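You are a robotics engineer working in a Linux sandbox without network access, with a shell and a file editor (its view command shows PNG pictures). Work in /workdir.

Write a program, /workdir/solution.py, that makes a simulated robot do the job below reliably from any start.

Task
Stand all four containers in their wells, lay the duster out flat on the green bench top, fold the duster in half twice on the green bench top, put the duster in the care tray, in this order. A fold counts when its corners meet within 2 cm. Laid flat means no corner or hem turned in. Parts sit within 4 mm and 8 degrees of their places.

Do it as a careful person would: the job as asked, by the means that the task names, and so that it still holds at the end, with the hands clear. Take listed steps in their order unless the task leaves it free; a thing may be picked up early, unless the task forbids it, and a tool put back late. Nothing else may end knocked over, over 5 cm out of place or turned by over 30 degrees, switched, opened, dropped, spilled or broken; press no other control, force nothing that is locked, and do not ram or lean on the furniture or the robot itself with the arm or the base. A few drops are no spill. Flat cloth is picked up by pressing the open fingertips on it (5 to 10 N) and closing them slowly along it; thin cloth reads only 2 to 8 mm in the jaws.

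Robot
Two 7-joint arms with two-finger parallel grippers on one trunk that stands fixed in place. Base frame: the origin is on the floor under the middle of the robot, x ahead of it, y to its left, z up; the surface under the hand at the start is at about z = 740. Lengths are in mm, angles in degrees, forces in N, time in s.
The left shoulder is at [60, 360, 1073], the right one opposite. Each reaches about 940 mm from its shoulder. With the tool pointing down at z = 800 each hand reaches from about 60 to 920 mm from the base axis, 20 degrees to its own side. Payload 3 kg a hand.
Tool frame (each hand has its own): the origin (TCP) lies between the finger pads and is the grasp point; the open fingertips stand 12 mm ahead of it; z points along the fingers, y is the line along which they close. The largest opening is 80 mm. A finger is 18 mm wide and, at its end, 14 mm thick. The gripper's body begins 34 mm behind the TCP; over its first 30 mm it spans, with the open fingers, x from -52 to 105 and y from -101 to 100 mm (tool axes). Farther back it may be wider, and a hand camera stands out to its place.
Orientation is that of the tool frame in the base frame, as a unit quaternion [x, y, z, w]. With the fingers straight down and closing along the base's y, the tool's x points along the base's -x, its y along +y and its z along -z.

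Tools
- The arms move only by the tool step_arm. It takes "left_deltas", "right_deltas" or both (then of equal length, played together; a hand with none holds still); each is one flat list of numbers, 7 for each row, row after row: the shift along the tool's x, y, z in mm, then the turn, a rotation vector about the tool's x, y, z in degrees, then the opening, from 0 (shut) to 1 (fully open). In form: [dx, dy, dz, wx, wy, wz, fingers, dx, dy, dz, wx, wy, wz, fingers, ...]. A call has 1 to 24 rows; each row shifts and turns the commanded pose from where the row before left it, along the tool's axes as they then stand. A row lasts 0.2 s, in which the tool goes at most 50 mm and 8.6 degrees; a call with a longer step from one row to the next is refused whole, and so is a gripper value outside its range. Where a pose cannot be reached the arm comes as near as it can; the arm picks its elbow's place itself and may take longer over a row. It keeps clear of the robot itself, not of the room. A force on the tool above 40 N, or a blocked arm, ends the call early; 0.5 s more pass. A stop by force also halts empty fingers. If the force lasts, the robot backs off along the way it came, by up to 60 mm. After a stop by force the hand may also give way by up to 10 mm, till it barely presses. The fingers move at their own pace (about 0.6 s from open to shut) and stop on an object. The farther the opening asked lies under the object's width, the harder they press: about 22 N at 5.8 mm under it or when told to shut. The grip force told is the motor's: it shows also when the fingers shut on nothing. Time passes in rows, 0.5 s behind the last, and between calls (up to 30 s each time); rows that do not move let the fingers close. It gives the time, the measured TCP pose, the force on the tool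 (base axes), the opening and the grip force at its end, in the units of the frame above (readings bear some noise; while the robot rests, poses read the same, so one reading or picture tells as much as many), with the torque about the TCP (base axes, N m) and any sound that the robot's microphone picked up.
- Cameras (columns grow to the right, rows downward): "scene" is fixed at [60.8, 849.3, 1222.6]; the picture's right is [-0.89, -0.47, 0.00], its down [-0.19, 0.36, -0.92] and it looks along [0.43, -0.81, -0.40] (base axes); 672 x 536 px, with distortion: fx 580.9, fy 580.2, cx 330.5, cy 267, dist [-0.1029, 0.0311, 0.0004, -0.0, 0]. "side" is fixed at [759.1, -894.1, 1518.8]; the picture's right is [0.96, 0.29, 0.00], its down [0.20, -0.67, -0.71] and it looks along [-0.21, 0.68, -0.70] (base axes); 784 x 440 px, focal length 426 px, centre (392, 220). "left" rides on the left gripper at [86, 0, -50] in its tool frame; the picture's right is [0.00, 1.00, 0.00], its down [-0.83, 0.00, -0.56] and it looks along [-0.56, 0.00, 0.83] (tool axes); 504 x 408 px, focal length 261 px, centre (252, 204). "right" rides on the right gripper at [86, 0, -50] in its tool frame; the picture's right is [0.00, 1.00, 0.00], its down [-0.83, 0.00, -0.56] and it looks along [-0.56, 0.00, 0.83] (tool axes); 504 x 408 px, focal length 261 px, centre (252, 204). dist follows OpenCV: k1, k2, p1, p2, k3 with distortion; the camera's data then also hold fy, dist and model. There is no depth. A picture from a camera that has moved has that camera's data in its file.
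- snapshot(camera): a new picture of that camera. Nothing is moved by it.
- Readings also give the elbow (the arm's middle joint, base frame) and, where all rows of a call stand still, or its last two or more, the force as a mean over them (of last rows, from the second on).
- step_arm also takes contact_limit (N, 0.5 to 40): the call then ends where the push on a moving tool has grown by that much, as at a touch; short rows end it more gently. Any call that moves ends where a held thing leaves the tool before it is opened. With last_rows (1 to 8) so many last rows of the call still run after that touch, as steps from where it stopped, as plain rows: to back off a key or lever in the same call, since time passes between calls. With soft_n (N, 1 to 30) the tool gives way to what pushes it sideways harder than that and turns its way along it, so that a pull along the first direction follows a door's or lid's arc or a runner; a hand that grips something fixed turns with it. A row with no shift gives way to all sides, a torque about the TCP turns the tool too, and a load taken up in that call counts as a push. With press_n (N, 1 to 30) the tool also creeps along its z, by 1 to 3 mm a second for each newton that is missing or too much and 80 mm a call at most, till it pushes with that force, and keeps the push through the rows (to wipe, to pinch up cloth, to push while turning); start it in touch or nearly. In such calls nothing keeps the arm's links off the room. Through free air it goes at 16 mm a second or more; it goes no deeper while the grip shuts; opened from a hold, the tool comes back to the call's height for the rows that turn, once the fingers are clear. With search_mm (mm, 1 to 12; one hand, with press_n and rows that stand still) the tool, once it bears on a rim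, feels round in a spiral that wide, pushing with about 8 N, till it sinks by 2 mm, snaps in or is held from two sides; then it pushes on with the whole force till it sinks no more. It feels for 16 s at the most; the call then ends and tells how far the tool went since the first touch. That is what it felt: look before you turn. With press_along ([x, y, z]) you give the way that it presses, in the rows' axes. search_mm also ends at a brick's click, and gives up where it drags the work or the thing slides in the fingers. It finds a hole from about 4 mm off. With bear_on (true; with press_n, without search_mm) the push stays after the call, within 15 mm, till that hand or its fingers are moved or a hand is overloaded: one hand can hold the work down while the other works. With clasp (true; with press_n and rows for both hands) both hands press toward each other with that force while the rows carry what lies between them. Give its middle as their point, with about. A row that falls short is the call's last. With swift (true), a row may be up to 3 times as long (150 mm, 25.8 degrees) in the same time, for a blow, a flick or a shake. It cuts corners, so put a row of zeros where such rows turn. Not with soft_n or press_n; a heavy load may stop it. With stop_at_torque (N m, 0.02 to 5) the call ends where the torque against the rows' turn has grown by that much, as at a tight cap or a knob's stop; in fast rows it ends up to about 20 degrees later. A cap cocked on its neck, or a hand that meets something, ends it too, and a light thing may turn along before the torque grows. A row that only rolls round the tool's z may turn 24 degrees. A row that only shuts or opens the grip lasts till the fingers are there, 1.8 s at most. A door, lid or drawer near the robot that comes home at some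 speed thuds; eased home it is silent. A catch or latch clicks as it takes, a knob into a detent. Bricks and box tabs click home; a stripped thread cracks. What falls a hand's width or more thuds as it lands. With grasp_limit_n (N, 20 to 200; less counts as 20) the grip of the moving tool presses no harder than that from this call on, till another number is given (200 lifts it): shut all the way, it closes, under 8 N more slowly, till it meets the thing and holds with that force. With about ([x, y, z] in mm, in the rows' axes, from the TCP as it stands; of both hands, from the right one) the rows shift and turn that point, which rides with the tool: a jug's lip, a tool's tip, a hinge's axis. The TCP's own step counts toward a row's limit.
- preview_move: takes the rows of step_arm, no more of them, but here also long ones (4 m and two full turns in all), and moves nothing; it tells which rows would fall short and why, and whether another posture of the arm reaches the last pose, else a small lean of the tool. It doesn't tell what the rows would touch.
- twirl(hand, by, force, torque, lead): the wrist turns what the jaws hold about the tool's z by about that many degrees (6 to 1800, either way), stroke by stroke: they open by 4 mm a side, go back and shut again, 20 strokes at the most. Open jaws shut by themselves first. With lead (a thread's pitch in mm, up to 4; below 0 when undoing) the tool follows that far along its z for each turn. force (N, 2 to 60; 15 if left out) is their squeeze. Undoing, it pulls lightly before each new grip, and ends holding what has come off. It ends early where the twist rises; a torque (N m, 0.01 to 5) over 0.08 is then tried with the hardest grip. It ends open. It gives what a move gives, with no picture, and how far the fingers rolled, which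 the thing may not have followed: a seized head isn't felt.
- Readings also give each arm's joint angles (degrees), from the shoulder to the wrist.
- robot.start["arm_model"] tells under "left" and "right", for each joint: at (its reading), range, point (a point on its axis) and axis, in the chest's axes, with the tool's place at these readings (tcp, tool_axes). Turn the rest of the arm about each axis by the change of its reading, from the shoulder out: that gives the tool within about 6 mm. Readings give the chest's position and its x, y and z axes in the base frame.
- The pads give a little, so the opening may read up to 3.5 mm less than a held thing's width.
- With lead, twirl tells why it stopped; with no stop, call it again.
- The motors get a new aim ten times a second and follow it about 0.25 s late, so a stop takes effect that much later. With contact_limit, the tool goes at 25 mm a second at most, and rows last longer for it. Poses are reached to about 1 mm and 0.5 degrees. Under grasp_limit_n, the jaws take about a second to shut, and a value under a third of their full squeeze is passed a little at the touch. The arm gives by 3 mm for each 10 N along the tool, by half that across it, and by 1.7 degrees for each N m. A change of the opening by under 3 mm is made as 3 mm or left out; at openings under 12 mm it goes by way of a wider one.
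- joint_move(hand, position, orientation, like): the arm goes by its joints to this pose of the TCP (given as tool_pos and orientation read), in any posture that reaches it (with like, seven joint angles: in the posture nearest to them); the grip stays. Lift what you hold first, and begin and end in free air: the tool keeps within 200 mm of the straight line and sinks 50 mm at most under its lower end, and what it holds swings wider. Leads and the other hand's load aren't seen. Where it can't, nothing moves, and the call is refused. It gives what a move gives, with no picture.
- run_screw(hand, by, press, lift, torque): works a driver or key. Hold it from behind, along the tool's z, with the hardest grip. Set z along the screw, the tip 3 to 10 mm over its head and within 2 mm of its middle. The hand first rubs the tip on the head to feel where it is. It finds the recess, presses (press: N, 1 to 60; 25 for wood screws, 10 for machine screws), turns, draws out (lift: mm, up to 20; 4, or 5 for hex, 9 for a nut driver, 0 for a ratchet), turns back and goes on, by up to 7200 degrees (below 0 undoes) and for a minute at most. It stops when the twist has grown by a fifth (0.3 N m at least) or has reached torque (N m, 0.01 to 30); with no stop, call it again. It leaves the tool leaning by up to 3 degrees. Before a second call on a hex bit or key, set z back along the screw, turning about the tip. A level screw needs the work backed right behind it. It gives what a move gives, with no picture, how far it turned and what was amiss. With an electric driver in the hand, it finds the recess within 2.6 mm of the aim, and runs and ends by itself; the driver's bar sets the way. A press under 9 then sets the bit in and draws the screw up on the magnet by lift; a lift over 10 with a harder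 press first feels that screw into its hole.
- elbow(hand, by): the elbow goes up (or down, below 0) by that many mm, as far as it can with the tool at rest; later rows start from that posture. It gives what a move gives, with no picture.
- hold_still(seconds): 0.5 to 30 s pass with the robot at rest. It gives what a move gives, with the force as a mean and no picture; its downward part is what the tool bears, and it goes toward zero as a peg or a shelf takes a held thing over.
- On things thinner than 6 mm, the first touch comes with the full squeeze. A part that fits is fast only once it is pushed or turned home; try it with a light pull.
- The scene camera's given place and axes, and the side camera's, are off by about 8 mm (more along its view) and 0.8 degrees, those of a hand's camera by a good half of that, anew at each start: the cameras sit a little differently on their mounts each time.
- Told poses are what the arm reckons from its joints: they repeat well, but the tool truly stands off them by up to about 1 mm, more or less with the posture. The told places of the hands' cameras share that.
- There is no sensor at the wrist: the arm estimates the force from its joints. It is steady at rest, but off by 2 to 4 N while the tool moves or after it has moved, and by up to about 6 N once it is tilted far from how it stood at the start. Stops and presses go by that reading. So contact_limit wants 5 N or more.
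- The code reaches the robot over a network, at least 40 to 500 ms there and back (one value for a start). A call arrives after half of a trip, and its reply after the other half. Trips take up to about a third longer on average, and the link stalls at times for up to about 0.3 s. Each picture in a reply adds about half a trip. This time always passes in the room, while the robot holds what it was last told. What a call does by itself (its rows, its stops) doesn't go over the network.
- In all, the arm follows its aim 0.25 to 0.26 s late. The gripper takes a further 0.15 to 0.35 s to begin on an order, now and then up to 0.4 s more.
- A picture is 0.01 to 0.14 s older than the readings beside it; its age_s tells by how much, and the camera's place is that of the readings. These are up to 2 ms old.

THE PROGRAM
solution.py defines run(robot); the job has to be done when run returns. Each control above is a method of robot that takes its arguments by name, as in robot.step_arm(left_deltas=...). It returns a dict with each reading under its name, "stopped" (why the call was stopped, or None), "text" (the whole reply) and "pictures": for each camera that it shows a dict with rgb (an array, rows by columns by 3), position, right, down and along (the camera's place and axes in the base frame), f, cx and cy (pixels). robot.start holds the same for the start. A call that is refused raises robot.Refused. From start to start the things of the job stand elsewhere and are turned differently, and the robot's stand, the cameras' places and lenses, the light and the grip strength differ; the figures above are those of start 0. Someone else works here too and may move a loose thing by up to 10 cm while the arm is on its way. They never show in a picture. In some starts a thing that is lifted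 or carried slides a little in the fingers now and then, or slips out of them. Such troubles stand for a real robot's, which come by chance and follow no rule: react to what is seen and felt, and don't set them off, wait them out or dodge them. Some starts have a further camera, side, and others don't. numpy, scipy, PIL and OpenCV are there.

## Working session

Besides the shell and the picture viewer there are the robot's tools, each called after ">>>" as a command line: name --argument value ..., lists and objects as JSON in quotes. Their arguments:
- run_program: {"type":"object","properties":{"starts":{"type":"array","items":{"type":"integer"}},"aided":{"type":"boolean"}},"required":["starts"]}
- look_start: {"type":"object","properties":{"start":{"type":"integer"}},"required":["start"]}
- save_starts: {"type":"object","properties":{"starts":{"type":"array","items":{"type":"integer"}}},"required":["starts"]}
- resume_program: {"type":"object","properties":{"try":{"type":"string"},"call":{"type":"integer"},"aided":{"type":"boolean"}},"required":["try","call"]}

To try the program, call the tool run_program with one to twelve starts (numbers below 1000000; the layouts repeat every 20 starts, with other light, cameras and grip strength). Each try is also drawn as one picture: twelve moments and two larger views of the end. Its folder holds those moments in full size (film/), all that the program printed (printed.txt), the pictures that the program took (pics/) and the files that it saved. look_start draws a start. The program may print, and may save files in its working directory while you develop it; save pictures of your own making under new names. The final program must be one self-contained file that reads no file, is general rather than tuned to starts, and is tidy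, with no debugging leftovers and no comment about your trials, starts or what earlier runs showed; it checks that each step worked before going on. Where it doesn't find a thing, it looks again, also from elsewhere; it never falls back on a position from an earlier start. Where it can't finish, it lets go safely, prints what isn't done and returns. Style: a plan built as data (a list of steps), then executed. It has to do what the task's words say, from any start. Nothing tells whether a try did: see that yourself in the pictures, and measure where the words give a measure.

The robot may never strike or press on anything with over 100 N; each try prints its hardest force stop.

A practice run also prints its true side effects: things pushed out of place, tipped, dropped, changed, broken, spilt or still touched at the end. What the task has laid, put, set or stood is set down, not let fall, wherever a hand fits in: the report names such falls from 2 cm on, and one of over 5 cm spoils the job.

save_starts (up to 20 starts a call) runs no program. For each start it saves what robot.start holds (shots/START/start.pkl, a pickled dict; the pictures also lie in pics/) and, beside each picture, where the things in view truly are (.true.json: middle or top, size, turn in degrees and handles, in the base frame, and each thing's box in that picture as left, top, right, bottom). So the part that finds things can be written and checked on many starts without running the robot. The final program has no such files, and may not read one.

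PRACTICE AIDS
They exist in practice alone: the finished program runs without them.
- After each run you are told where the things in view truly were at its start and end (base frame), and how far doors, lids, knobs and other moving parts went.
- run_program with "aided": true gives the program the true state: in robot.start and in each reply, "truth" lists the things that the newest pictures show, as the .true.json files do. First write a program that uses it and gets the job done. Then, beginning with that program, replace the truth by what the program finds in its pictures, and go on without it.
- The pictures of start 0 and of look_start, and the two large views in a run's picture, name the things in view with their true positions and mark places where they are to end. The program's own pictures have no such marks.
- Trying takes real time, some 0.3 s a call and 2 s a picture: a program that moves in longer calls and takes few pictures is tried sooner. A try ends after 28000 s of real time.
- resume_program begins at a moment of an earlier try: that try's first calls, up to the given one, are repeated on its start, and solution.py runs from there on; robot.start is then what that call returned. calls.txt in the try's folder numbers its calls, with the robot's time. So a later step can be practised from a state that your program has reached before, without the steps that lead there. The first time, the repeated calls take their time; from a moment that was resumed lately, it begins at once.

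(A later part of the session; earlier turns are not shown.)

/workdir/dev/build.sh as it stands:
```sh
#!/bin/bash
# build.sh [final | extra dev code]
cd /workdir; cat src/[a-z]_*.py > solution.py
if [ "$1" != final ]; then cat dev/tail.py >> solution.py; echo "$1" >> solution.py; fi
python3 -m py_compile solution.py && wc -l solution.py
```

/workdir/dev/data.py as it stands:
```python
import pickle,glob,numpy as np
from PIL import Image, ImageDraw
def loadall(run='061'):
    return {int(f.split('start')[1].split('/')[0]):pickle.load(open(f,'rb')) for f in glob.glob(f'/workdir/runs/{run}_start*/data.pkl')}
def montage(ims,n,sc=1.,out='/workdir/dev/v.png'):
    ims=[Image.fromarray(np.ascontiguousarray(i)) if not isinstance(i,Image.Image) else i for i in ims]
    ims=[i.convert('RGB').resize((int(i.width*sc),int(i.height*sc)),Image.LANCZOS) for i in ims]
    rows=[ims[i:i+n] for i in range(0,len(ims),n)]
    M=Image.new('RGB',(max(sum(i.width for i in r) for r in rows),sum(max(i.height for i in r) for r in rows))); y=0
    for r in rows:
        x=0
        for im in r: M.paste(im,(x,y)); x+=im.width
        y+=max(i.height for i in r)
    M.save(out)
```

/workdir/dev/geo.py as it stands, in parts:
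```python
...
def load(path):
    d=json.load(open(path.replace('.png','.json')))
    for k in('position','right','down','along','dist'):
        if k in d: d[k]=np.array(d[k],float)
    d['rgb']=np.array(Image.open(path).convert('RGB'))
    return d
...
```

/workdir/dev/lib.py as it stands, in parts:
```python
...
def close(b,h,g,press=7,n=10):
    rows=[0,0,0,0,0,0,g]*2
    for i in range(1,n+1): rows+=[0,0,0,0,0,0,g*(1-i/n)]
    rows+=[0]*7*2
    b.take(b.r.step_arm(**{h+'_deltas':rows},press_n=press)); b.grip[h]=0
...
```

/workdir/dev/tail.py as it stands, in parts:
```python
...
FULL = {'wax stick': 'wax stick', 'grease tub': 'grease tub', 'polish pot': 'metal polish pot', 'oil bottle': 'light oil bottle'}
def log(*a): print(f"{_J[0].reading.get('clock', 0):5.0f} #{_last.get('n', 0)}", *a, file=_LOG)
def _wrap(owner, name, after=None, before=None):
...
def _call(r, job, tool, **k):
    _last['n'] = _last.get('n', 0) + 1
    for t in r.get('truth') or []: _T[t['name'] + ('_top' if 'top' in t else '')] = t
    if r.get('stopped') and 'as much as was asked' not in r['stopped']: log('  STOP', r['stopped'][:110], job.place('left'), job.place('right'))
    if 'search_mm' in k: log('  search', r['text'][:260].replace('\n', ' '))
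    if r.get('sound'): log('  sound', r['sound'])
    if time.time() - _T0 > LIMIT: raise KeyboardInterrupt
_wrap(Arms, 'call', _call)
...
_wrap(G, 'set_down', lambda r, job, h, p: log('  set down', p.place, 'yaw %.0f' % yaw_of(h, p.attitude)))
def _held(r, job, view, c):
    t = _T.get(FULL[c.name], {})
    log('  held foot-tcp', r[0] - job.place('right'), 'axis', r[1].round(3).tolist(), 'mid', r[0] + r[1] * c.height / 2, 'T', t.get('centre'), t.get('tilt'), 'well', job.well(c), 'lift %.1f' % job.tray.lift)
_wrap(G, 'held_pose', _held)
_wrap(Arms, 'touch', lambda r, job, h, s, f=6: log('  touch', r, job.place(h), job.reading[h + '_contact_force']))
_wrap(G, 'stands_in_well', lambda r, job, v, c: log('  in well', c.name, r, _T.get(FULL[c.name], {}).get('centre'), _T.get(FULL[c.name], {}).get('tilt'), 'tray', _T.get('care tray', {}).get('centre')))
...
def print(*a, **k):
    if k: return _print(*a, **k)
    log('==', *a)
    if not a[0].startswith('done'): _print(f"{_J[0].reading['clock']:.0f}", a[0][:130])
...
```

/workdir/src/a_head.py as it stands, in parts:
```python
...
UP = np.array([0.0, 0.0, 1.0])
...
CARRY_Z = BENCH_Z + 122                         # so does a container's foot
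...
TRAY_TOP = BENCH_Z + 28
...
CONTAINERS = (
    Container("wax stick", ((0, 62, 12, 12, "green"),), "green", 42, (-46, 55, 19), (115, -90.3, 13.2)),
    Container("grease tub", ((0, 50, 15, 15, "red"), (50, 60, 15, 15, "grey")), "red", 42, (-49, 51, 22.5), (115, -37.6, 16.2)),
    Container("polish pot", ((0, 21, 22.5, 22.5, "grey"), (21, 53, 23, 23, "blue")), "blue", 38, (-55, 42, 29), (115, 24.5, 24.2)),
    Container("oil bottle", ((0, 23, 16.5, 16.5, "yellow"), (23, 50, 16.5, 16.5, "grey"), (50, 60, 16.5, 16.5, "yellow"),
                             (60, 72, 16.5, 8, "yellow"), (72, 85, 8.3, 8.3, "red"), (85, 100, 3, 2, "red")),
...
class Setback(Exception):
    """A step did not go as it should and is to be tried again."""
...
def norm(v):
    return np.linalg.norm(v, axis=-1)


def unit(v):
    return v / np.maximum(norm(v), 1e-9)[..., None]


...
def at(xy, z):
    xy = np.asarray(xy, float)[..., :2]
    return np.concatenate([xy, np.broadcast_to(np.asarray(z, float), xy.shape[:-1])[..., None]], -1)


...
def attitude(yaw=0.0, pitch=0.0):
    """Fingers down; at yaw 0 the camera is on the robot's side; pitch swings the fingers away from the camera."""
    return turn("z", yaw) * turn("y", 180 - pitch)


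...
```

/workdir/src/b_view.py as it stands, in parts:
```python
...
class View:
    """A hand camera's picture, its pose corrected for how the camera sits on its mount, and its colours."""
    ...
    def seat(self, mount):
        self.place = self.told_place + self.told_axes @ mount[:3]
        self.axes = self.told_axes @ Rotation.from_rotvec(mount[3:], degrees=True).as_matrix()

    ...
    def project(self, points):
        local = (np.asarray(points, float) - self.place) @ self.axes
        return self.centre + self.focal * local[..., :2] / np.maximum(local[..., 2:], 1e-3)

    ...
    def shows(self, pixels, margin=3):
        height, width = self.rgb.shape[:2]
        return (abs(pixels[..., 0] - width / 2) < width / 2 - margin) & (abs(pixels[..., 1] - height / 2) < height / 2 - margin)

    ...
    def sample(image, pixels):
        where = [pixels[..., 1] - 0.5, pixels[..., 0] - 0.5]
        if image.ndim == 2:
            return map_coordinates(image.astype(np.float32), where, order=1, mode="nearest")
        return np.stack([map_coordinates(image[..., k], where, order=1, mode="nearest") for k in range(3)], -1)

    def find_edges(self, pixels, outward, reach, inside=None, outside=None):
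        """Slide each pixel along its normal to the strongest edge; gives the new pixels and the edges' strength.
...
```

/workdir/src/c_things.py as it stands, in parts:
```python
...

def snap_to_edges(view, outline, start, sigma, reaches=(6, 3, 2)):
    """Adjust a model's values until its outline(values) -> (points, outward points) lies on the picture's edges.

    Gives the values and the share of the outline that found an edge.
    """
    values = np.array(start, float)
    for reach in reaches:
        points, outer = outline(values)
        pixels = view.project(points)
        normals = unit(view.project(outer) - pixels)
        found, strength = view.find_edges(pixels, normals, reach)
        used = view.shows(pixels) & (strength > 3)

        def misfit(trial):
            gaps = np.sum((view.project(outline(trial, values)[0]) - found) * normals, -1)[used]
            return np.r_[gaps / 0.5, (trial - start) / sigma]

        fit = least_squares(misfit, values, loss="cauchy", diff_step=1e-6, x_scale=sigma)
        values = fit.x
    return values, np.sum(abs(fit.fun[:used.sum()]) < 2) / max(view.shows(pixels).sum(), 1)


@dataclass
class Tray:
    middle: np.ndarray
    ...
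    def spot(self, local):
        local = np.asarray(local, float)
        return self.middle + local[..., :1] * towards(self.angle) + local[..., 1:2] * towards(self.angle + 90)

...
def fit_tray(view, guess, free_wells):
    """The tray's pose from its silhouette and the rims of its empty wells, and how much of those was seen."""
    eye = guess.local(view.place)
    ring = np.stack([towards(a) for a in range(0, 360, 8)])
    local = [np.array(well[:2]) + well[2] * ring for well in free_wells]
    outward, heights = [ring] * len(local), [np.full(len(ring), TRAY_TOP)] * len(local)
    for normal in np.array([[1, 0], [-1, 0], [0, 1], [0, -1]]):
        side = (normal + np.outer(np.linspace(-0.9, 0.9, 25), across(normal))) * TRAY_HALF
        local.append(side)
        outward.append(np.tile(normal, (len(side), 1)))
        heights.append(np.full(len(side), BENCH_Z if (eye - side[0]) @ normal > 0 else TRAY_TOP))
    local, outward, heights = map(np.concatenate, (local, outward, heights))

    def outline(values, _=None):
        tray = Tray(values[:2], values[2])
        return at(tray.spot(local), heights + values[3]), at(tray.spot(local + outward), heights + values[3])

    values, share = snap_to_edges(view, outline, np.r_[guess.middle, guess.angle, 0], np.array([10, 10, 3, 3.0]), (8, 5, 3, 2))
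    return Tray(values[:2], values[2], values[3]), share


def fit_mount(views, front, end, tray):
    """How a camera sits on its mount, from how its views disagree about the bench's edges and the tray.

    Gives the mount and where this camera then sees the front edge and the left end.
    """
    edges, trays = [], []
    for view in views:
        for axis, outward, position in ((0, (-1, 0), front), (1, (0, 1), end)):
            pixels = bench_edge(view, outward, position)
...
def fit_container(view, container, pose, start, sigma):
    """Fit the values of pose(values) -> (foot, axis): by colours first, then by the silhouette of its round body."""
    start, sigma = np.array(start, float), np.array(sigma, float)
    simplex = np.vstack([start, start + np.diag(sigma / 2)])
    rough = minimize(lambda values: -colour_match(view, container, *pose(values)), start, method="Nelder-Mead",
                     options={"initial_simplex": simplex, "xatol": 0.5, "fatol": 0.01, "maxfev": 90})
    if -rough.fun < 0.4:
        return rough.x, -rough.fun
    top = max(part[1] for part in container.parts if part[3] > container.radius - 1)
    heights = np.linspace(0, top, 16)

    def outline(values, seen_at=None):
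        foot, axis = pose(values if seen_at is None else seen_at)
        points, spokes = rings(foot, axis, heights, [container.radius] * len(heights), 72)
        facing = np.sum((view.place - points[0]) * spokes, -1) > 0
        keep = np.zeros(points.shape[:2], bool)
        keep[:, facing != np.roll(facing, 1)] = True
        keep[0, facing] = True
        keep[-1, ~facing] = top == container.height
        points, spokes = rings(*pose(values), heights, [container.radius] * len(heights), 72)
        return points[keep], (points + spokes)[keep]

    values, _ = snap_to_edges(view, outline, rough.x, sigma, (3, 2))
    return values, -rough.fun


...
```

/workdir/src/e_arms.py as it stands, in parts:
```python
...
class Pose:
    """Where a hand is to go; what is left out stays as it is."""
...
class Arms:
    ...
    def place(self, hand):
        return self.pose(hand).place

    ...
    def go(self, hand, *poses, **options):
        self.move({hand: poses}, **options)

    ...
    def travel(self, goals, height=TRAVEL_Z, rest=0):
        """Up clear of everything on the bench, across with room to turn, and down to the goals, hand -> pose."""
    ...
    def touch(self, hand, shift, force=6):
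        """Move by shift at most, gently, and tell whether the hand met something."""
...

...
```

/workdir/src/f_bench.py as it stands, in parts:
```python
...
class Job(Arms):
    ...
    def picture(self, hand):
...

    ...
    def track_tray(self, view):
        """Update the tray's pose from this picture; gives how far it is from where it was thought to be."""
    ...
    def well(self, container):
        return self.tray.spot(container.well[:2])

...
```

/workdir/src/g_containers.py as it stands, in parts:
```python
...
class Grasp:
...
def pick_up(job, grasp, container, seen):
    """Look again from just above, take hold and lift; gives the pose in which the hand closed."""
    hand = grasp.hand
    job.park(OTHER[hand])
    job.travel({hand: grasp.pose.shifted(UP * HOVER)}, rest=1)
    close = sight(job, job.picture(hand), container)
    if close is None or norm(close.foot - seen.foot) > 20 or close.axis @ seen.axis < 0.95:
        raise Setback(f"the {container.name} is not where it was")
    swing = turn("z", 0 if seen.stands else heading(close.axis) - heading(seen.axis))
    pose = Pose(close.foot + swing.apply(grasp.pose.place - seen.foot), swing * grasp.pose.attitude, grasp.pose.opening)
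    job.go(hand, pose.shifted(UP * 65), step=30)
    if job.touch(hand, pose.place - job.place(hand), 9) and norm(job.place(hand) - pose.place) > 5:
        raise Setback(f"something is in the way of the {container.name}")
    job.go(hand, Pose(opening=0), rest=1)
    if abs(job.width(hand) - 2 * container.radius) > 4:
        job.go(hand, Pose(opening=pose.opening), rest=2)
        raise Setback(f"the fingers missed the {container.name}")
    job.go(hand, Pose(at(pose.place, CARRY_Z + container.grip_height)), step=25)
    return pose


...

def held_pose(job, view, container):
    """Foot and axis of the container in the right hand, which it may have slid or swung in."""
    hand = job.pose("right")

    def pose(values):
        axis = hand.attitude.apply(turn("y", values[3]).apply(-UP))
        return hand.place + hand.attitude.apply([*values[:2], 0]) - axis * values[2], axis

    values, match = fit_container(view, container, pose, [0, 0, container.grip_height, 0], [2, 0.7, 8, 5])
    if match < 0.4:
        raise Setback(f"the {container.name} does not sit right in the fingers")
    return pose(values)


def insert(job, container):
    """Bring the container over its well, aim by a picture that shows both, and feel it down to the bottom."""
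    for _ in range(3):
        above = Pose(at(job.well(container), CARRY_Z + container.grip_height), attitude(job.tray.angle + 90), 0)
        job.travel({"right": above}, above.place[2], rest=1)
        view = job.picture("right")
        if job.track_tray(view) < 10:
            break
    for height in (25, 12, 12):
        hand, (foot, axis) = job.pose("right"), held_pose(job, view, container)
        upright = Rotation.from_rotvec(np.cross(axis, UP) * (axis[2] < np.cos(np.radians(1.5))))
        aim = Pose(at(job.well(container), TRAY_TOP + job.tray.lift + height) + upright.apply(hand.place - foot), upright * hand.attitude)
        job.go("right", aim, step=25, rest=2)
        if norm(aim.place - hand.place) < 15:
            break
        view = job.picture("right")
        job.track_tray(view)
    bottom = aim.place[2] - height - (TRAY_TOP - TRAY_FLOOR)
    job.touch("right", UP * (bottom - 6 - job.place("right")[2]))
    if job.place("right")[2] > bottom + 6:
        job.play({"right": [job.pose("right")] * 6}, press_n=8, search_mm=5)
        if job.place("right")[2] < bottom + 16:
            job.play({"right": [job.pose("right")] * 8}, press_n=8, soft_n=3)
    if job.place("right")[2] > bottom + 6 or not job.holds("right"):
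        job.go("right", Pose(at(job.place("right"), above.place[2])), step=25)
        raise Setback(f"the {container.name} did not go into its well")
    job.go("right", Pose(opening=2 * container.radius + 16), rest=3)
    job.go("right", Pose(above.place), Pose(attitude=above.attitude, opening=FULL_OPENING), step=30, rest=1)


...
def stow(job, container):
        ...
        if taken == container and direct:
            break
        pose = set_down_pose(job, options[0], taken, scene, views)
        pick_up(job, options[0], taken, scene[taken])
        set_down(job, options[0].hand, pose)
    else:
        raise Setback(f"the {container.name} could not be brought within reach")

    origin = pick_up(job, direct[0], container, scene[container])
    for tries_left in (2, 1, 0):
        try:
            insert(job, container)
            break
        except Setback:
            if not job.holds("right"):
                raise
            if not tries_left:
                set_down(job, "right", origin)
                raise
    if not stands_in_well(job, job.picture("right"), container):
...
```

View /workdir/dev/v.png

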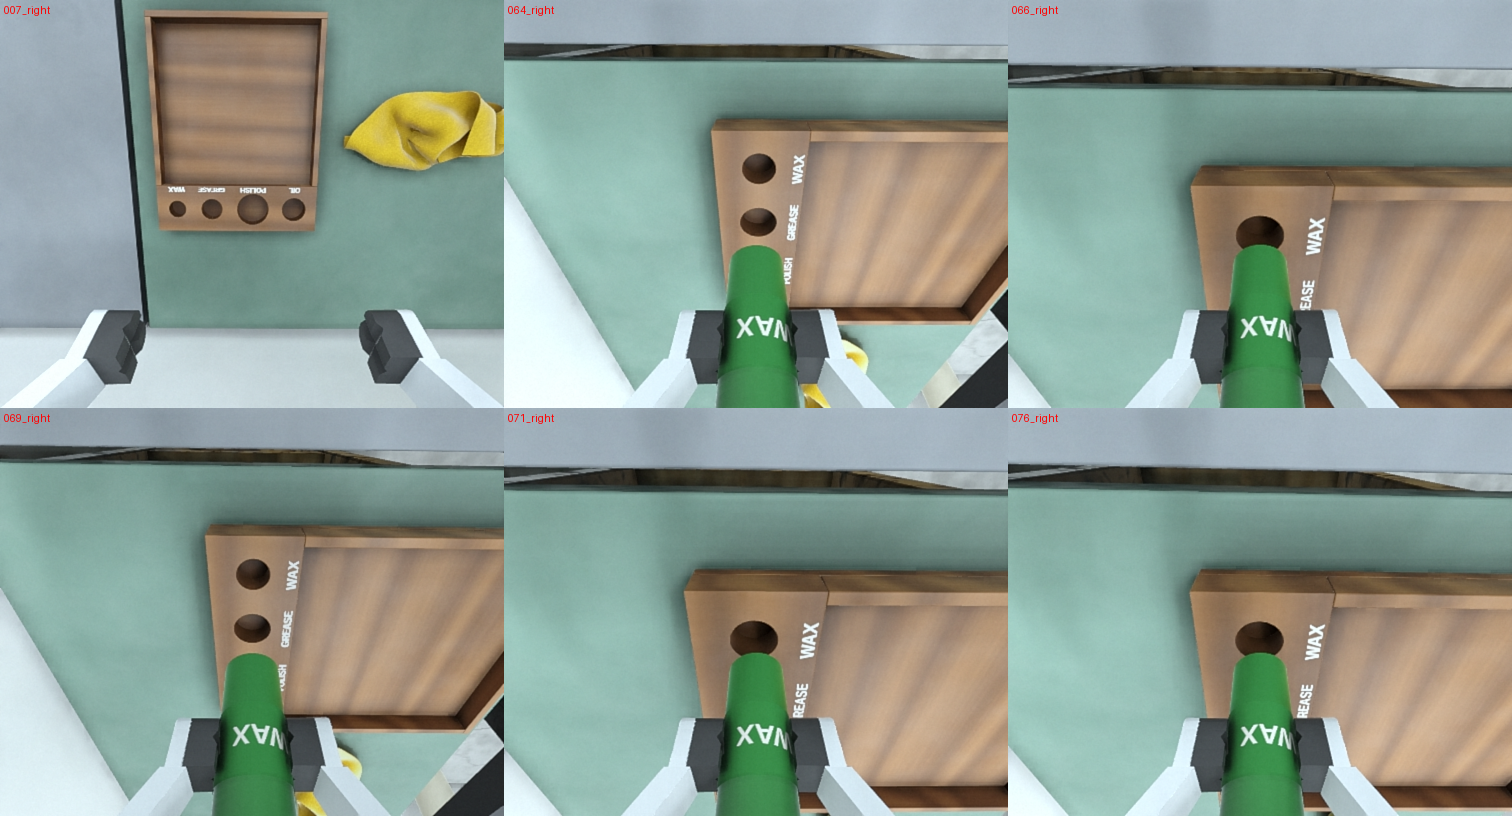

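```bash
cd /workdir; python3 - <<'EOF'
p='/workdir/src/c_things.py'; s=open(p).read()
old=s[s.index('def snap_to_edges'):s.index('@dataclass\nclass Tray')]
new='''def snap_to_edges(view, outline, start, sigma, reaches, find_edges):
    """Adjust a model's values until its outline(values) -> (points, outward points) lies on the picture's edges.

    Gives the values, the outline's pixels, and which of these lie on an edge.
    """
    values = np.array(start, float)
    for reach in reaches:
        points, outer = outline(values)
        pixels = view.project(points)
        normals = unit(view.project(outer) - pixels)
        found, strength = find_edges(pixels, normals, reach)
        used = view.shows(pixels) & (strength > 3)

        def gaps(trial):
            return np.sum((view.project(outline(trial, values)[0]) - found) * normals, -1)

        fit = least_squares(lambda trial: np.r_[gaps(trial)[used] / 0.5, (trial - start) / sigma], values, loss="cauchy", x_scale=sigma)
        on_edge, values = used & (abs(gaps(fit.x)) < 1), fit.x
    return values, pixels, on_edge


'''
s=s.replace(old,new)
old=s[s.index('    values, share = snap_to_edges(view, outline, np.r_[guess'):s.index('def fit_mount')]
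new='''    def find_edges(pixels, normals, reach):
        rims, wood = len(free_wells) * len(ring), view.masks["wood"]
        return map(np.concatenate, zip(view.find_edges(pixels[:rims], normals[:rims], reach),
                                       view.find_edges(pixels[rims:], normals[rims:], reach, wood, ~wood)))

    start, sigma = np.r_[guess.middle, guess.angle, 0], np.array([10, 10, 3, 3.0])
    values, pixels, on_edge = snap_to_edges(view, outline, start, sigma, (10, 6, 3, 2), find_edges)
    bare = cv2.dilate((view.masks["wood"] | view.masks["bench"]).astype(np.uint8), np.ones((5, 5), np.uint8))
    unhidden = view.shows(pixels) & (view.sample(bare, pixels) > 0.5)
    return Tray(values[:2], values[2], values[3]), on_edge.sum() / max(unhidden.sum(), 50)


'''
s=s.replace(old,new)
s=s.replace('''    values, _ = snap_to_edges(view, outline, rough.x, sigma, (3, 2))
    return values, -rough.fun''','''    return snap_to_edges(view, outline, rough.x, sigma, (3, 2), view.find_edges)[0], -rough.fun''')
open(p,'w').write(s)

p='/workdir/src/g_containers.py'; s=open(p).read()
s=s.replace('''    """Look again from just above, take hold and lift; gives the pose in which the hand closed."""''','''    """Look again from just above, take hold and lift.

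    Gives the pose in which the hand closed, and where the camera saw the container's foot then, in tool axes.
    """''')
s=s.replace('''    job.go(hand, Pose(at(pose.place, CARRY_Z + container.grip_height)), step=25)
    return pose
''','''    foot, closed = close.foot, job.pose(hand)
    if close.stands:
        foot = at(fit_container(job.picture(hand), container, lambda xy: (at(xy, foot[2]), UP), foot[:2], [2, 2])[0], foot[2])
    job.go(hand, Pose(at(pose.place, CARRY_Z + container.grip_height)), step=25)
    return pose, closed.attitude.inv().apply(foot - closed.place)
''')
old=s[s.index('def held_pose'):s.index('    bottom = aim.place[2]')]
new='''def held_foot(job, view, container, seat):
    """Where the foot of the container in the right hand is; it may have slid since it sat at seat."""
    hand = job.pose("right")
    foot, axis = hand.place + hand.attitude.apply(seat), hand.attitude.apply(-UP)
    slid, match = fit_container(view, container, lambda slid: (foot - axis * slid[0], axis), [0], [8])
    if match < 0.5:
        raise Setback(f"the {container.name} does not sit right in the fingers")
    return foot - axis * slid[0]


def insert(job, container, seat):
    """Bring the container over its well, aim by a picture that shows both, and feel it down to the bottom."""
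    for _ in range(3):
        above = Pose(at(job.well(container), CARRY_Z + container.grip_height), attitude(job.tray.angle + 90), 0)
        job.travel({"right": above}, above.place[2], rest=1)
        view = job.picture("right")
        if job.track_tray(view) < 10:
            break
    for height in (30, 12, 12):
        shift = at(job.well(container), TRAY_TOP + height) - held_foot(job, view, container, seat)
        aim = Pose(job.place("right") + shift, above.attitude)
        job.go("right", aim, step=25, rest=2)
        if norm(shift[:2]) < 5 and height < 30:
            break
        view = job.picture("right")
        job.track_tray(view)
'''
s=s.replace(old,new)
s=s.replace('''    job.touch("right", UP * (bottom - 6 - job.place("right")[2]))''','''    job.touch("right", at(aim.place, bottom - 6) - job.place("right"))''')
s=s.replace('''    origin = pick_up(job, direct[0], container, scene[container])
    for tries_left in (2, 1, 0):
        try:
            insert(job, container)''','''    origin, seat = pick_up(job, direct[0], container, scene[container])
    for tries_left in (1, 0):
        try:
            insert(job, container, seat)''')
open(p,'w').write(s)

p='/workdir/dev/tail.py'; s=open(p).read()
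old=s[s.index('def _held'):s.index("_wrap(Arms, 'touch'")]
new='''def _held(r, job, view, c, seat):
    t = _T.get(FULL[c.name], {})
    log('  held seat', seat, 'foot-tcp', r - job.place('right'), 'mid', r + UP * c.height / 2, 'T', t.get('centre'), t.get('tilt'), 'well', job.well(c), 'lift %.1f' % job.tray.lift, 'share %.2f' % _last['share'])
_wrap(G, 'held_foot', _held)
_wrap(G, 'fit_tray', lambda r, *a: _last.__setitem__('share', r[1]))
'''
s=s.replace(old,new).replace("    if 'search_mm' in k: log('  search', r['text'][:260].replace('\\n', ' '))\n","")
s=s.replace("""    if r.get('sound')""","""    if tool == 'snapshot':
        p = dict(r['pictures'][k['camera']]); Image.fromarray(p.pop('rgb')).save(f"s{_last['n']:03d}.png")
        pickle.dump((p, k['camera'], job.mounts, job.tints, r.get('truth')), open(f"s{_last['n']:03d}.pkl", 'wb'))
    if r.get('sound')""")
open(p,'w').write(s)
EOF
cat > dev/m.py <<'EOF'
import glob
exec(compile(''.join(open(f).read() for f in sorted(glob.glob('/workdir/src/[a-z]_*.py'))),'main','exec'))
from data import *
np.set_printoptions(precision=2,suppress=True,linewidth=200)
def rundir(run,start): return glob.glob(f'/workdir/runs/{run:03d}_start{start}')[0]
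def shot(run,start,n,raw=False):
    d=rundir(run,start); p,h,M,T,truth=pickle.load(open(f'{d}/s{n:03d}.pkl','rb')); p['rgb']=np.array(Image.open(f'{d}/s{n:03d}.png'))
    v=View(p,M[h],T[h]); v.hand=h; v.truth={t['name']+('_top' if 'top' in t else ''):t for t in truth or []}; return v
EOF
cat > dev/t2.py <<'EOF'
from m import *
import json
for run,s in (('062',3),('062',11)):
    d=rundir(int(run),s); st=pickle.load(open(d+'/state.pkl','rb')); M=st[1]['mounts']; T=st[1]['tints']; tr={3:(535,-350),11:(435,-400)}[s]
    for f in sorted(glob.glob(d+'/pics/*_right.json'))[1:22]:
        p=json.load(open(f)); p['rgb']=np.array(Image.open(f[:-4]+'png').convert('RGB')); v=View(p,M['right'],T['right'])
        out=[]
        for off in((4,-4),(-3,3),(60,40)):
            t,sh=fit_tray(v,Tray(np.array(tr)+off,1.),[c.well for c in CONTAINERS]); out.append(f"{t.spot([115,-60])-tr-[115,-60]} {t.angle:.2f} {t.lift:.1f} sh {sh:.2f}")
        print(f[-14:-11],np.round(p['position']),' | '.join(out))
EOF
cd dev; python3 t2.py
```

```text
003 [ 400. -260. 1160.] [ 0.21 -1.15] -0.12 2.7 sh 0.96 | [ 0.2  -1.15] -0.12 2.7 sh 0.96 | [59.81 35.32] -1.66 -12.7 sh 0.11
007 [ 563. -329. 1160.] [ 0.22 -1.07] -0.08 2.3 sh 0.99 | [ 0.22 -1.07] -0.08 2.3 sh 0.99 | [54.83 33.67] -4.03 -14.0 sh 0.11
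010 [ 492. -293. 1160.] [ 0.25 -1.06] -0.06 2.4 sh 0.99 | [ 0.25 -1.06] -0.06 2.4 sh 0.99 | [79.08 34.08] -1.72 -58.1 sh 0.16
014 [ 383. -292. 1000.] [ 0.66 -0.56] 0.10 3.3 sh 0.88 | [ 0.66 -0.56] 0.10 3.3 sh 0.88 | [61.67 55.07] 1.27 -0.2 sh 0.02
017 [ 532. -293. 1000.] [ 0.56 -1.51] -0.03 3.1 sh 0.91 | [ 0.56 -1.51] -0.03 3.1 sh 0.91 | [51.13 38.73] -6.99 -1.4 sh 0.06
021 [ 402. -293. 1159.] [-0.3 -1.2] -0.22 2.4 sh 0.97 | [-0.3 -1.2] -0.22 2.4 sh 0.97 | [71.75 33.36] 7.68 -1.0 sh 0.11
026 [ 643. -293. 1162.] [ 0.37 -1.19] -0.12 2.8 sh 0.99 | [ 0.37 -1.19] -0.12 2.8 sh 0.99 | [54.78 32.98] -1.38 -48.0 sh 0.21
030 [ 382. -293. 1000.] [ 0.72 -0.2 ] 0.06 2.9 sh 0.89 | [ 0.72 -0.2 ] 0.06 2.9 sh 0.88 | [61.45 40.39] 1.79 0.2 sh 0.02
055 [552. -44. 942.] [ 5.03 -1.98] 1.00 0.0 sh 0.00 | [-1.97  5.02] 1.00 0.0 sh 0.00 | [61.03 42.02] 1.00 0.0 sh 0.00
064 [ 652. -528.  955.] [ 0.79 -0.49] 0.05 -0.2 sh 0.84 | [ 0.79 -0.4 ] 0.11 -0.3 sh 0.84 | [54.39 23.85] -1.12 13.9 sh 0.17
066 [ 651. -522.  890.] [0.36 0.08] 0.50 0.4 sh 1.09 | [-1.79  0.25] 4.65 0.1 sh 0.84 | [67.98 69.47] 3.81 -10.7 sh 0.15
069 [ 651. -526.  955.] [ 0.67 -0.82] 0.07 -0.0 sh 0.83 | [ 0.67 -0.71] 0.16 -0.2 sh 0.82 | [47.78 28.25] -3.62 12.1 sh 0.21
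071 [ 650. -526.  887.] [ 0.69 -1.61] 0.33 2.6 sh 1.02 | [ 0.76 -1.6 ] 0.09 2.5 sh 0.98 | [56.02 25.82] -0.51 8.0 sh 0.14
074 [ 652. -527.  954.] [ 0.79 -0.53] 0.19 -0.4 sh 0.86 | [ 0.79 -0.53] 0.21 -0.4 sh 0.86 | [54.87 27.85] 0.34 11.9 sh 0.14
076 [ 652. -527.  886.] [ 1.   -2.35] -0.00 3.9 sh 0.88 | [ 0.75 -1.35] 0.09 2.3 sh 0.95 | [57.16 11.28] 4.70 14.7 sh 0.16
091 [552. -44. 942.] [ 5.03 -1.98] 1.00 0.0 sh 0.00 | [-1.97  5.02] 1.00 0.0 sh 0.00 | [61.03 42.02] 1.00 0.0 sh 0.00
098 [ 649. -526.  951.] [ 0.94 -0.26] 0.16 -0.6 sh 0.83 | [ 0.93 -0.33] 0.18 -0.5 sh 0.85 | [55.26 25.45] 0.27 11.7 sh 0.15
101 [ 650. -528.  883.] [ 1.08 -0.46] -0.72 0.9 sh 0.76 | [ 0.49 -0.32] 0.40 0.7 sh 0.99 | [56.89 38.85] 0.66 -0.7 sh 0.15
103 [ 652. -526.  954.] [ 0.82 -0.62] 0.24 -0.6 sh 0.79 | [ 0.82 -0.62] 0.23 -0.6 sh 0.79 | [46.31 17.48] -3.10 19.6 sh 0.18
105 [ 651. -525.  884.] [ 0.97 -1.87] 0.04 2.6 sh 0.88 | [ 0.7  -1.53] 0.10 2.1 sh 0.93 | [62.98 44.79] -0.55 -1.4 sh 0.15
108 [ 651. -527.  955.] [ 0.82 -0.03] 0.17 -0.8 sh 0.82 | [ 0.82 -0.08] 0.18 -0.8 sh 0.83 | [46.85 22.46] -2.65 16.0 sh 0.19
003 [ 400. -260. 1160.] [-0.16  0.17] -0.01 1.0 sh 0.99 | [-0.16  0.18] -0.01 1.0 sh 0.99 | [44.26 45.97] 1.54 14.0 sh 0.12
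006 [ 460. -330. 1160.] [-0.22 -0.05] -0.02 1.0 sh 0.99 | [-0.22 -0.05] -0.02 1.0 sh 0.99 | [56.54 35.37] -1.60 -26.2 sh 0.10
010 [ 389. -338. 1160.] [-0.11 -0.01] -0.03 1.0 sh 0.99 | [-0.11 -0.01] -0.03 1.0 sh 0.99 | [62.39 36.54] -1.53 -28.1 sh 0.09
013 [ 280. -339. 1000.] [ 0.63 -0.07] -0.02 1.1 sh 0.94 | [ 0.63 -0.07] -0.02 1.1 sh 0.94 | [61.06 39.16] 1.04 0.1 sh 0.02
017 [ 430. -338. 1000.] [-0.   -0.55] -0.01 1.5 sh 0.93 | [-0.01 -0.55] -0.01 1.5 sh 0.92 | [67.11 36.71] 3.79 -9.2 sh 0.03
020 [ 299. -340. 1159.] [-0.46 -0.9 ] -0.23 1.2 sh 0.98 | [-0.46 -0.9 ] -0.23 1.2 sh 0.98 | [67.97 25.44] 6.07 -0.5 sh 0.11
025 [ 540. -338. 1160.] [-0.22  0.04] -0.12 1.1 sh 0.99 | [-0.22  0.04] -0.12 1.1 sh 0.99 | [50.58 34.52] -1.61 -19.1 sh 0.15
029 [ 279. -337. 1000.] [0.63 0.07] 0.06 0.5 sh 0.93 | [0.63 0.07] 0.06 0.5 sh 0.93 | [61.55 43.97] 1.20 -0.0 sh 0.02
054 [424.  37. 941.] [ 5.03 -1.98] 1.00 0.0 sh 0.00 | [-1.97  5.02] 1.00 0.0 sh 0.00 | [61.03 42.02] 1.00 0.0 sh 0.00
062 [ 548. -577.  956.] [0.64 0.48] 0.17 -1.2 sh 0.81 | [0.64 0.48] 0.17 -1.2 sh 0.81 | [50.27 45.82] 0.89 4.2 sh 0.26
064 [ 550. -567.  898.] [0.63 0.1 ] -0.01 0.7 sh 0.86 | [0.6  0.08] 0.08 0.7 sh 0.90 | [57.46 43.64] 0.70 0.6 sh 0.18
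074 [ 550. -577.  952.] [ 0.36 -0.39] -0.02 0.5 sh 0.91 | [ 0.35 -0.37] -0.02 0.5 sh 0.92 | [59.13 53.25] 2.57 -8.3 sh 0.08
081 [286.  59. 943.] [ 5.03 -1.98] 1.00 0.0 sh 0.00 | [-1.97  5.02] 1.00 0.0 sh 0.00 | [61.03 42.02] 1.00 0.0 sh 0.00
094 [368.   8. 941.] [ 5.03 -1.98] 1.00 0.0 sh 0.00 | [-1.97  5.02] 1.00 0.0 sh 0.00 | [61.03 42.02] 1.00 0.0 sh 0.00
101 [ 550. -524.  954.] [ 0.07 -0.44] -0.44 -0.3 sh 0.87 | [ 0.19 -0.99] -0.14 0.8 sh 0.94 | [57.03 39.87] 2.07 -2.9 sh 0.17
104 [ 551. -525.  885.] [ 0.57 -0.75] -0.12 1.0 sh 0.82 | [ 0.58 -0.74] -0.18 1.1 sh 0.80 | [57.14 47.46] 0.15 -6.7 sh 0.19
106 [ 551. -524.  955.] [ 0.11 -0.56] -0.37 0.2 sh 0.89 | [ 0.09 -0.56] -0.41 0.2 sh 0.89 | [55.72 33.87] 2.62 2.2 sh 0.18
108 [ 551. -525.  885.] [ 0.36 -0.66] -0.40 0.3 sh 0.72 | [0.42 0.52] -0.01 -1.7 sh 0.63 | [55.73 37.01] 0.77 -0.9 sh 0.17
110 [ 550. -524.  954.] [ 0.29 -0.36] -0.43 -0.5 sh 0.84 | [ 0.32 -0.31] -0.40 -0.6 sh 0.86 | [56.23 38.47] 1.90 -2.7 sh 0.14
113 [ 551. -525.  884.] [ 0.32 -0.31] -0.86 -0.6 sh 0.68 | [ 0.34 -0.58] -0.74 -0.1 sh 0.68 | [57.08 44.35] 2.98 0.2 sh 0.09
126 [368.   9. 942.] [ 5.03 -1.98] 1.00 0.0 sh 0.00 | [-1.97  5.02] 1.00 0.0 sh 0.00 | [61.03 42.02] 1.00 0.0 sh 0.00
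```

```bash
cd /workdir; python3 - <<'EOF'
p='/workdir/src/c_things.py'; s=open(p).read()
s=s.replace("np.array([10, 10, 3, 3.0])","np.array([10, 10, 3, ((view.place[2] - TRAY_TOP) / 240) ** 2])")
open(p,'w').write(s)
EOF
dev/build.sh "del PLAN[5:]; LIMIT=1500"
```

```text
1562 solution.py
```

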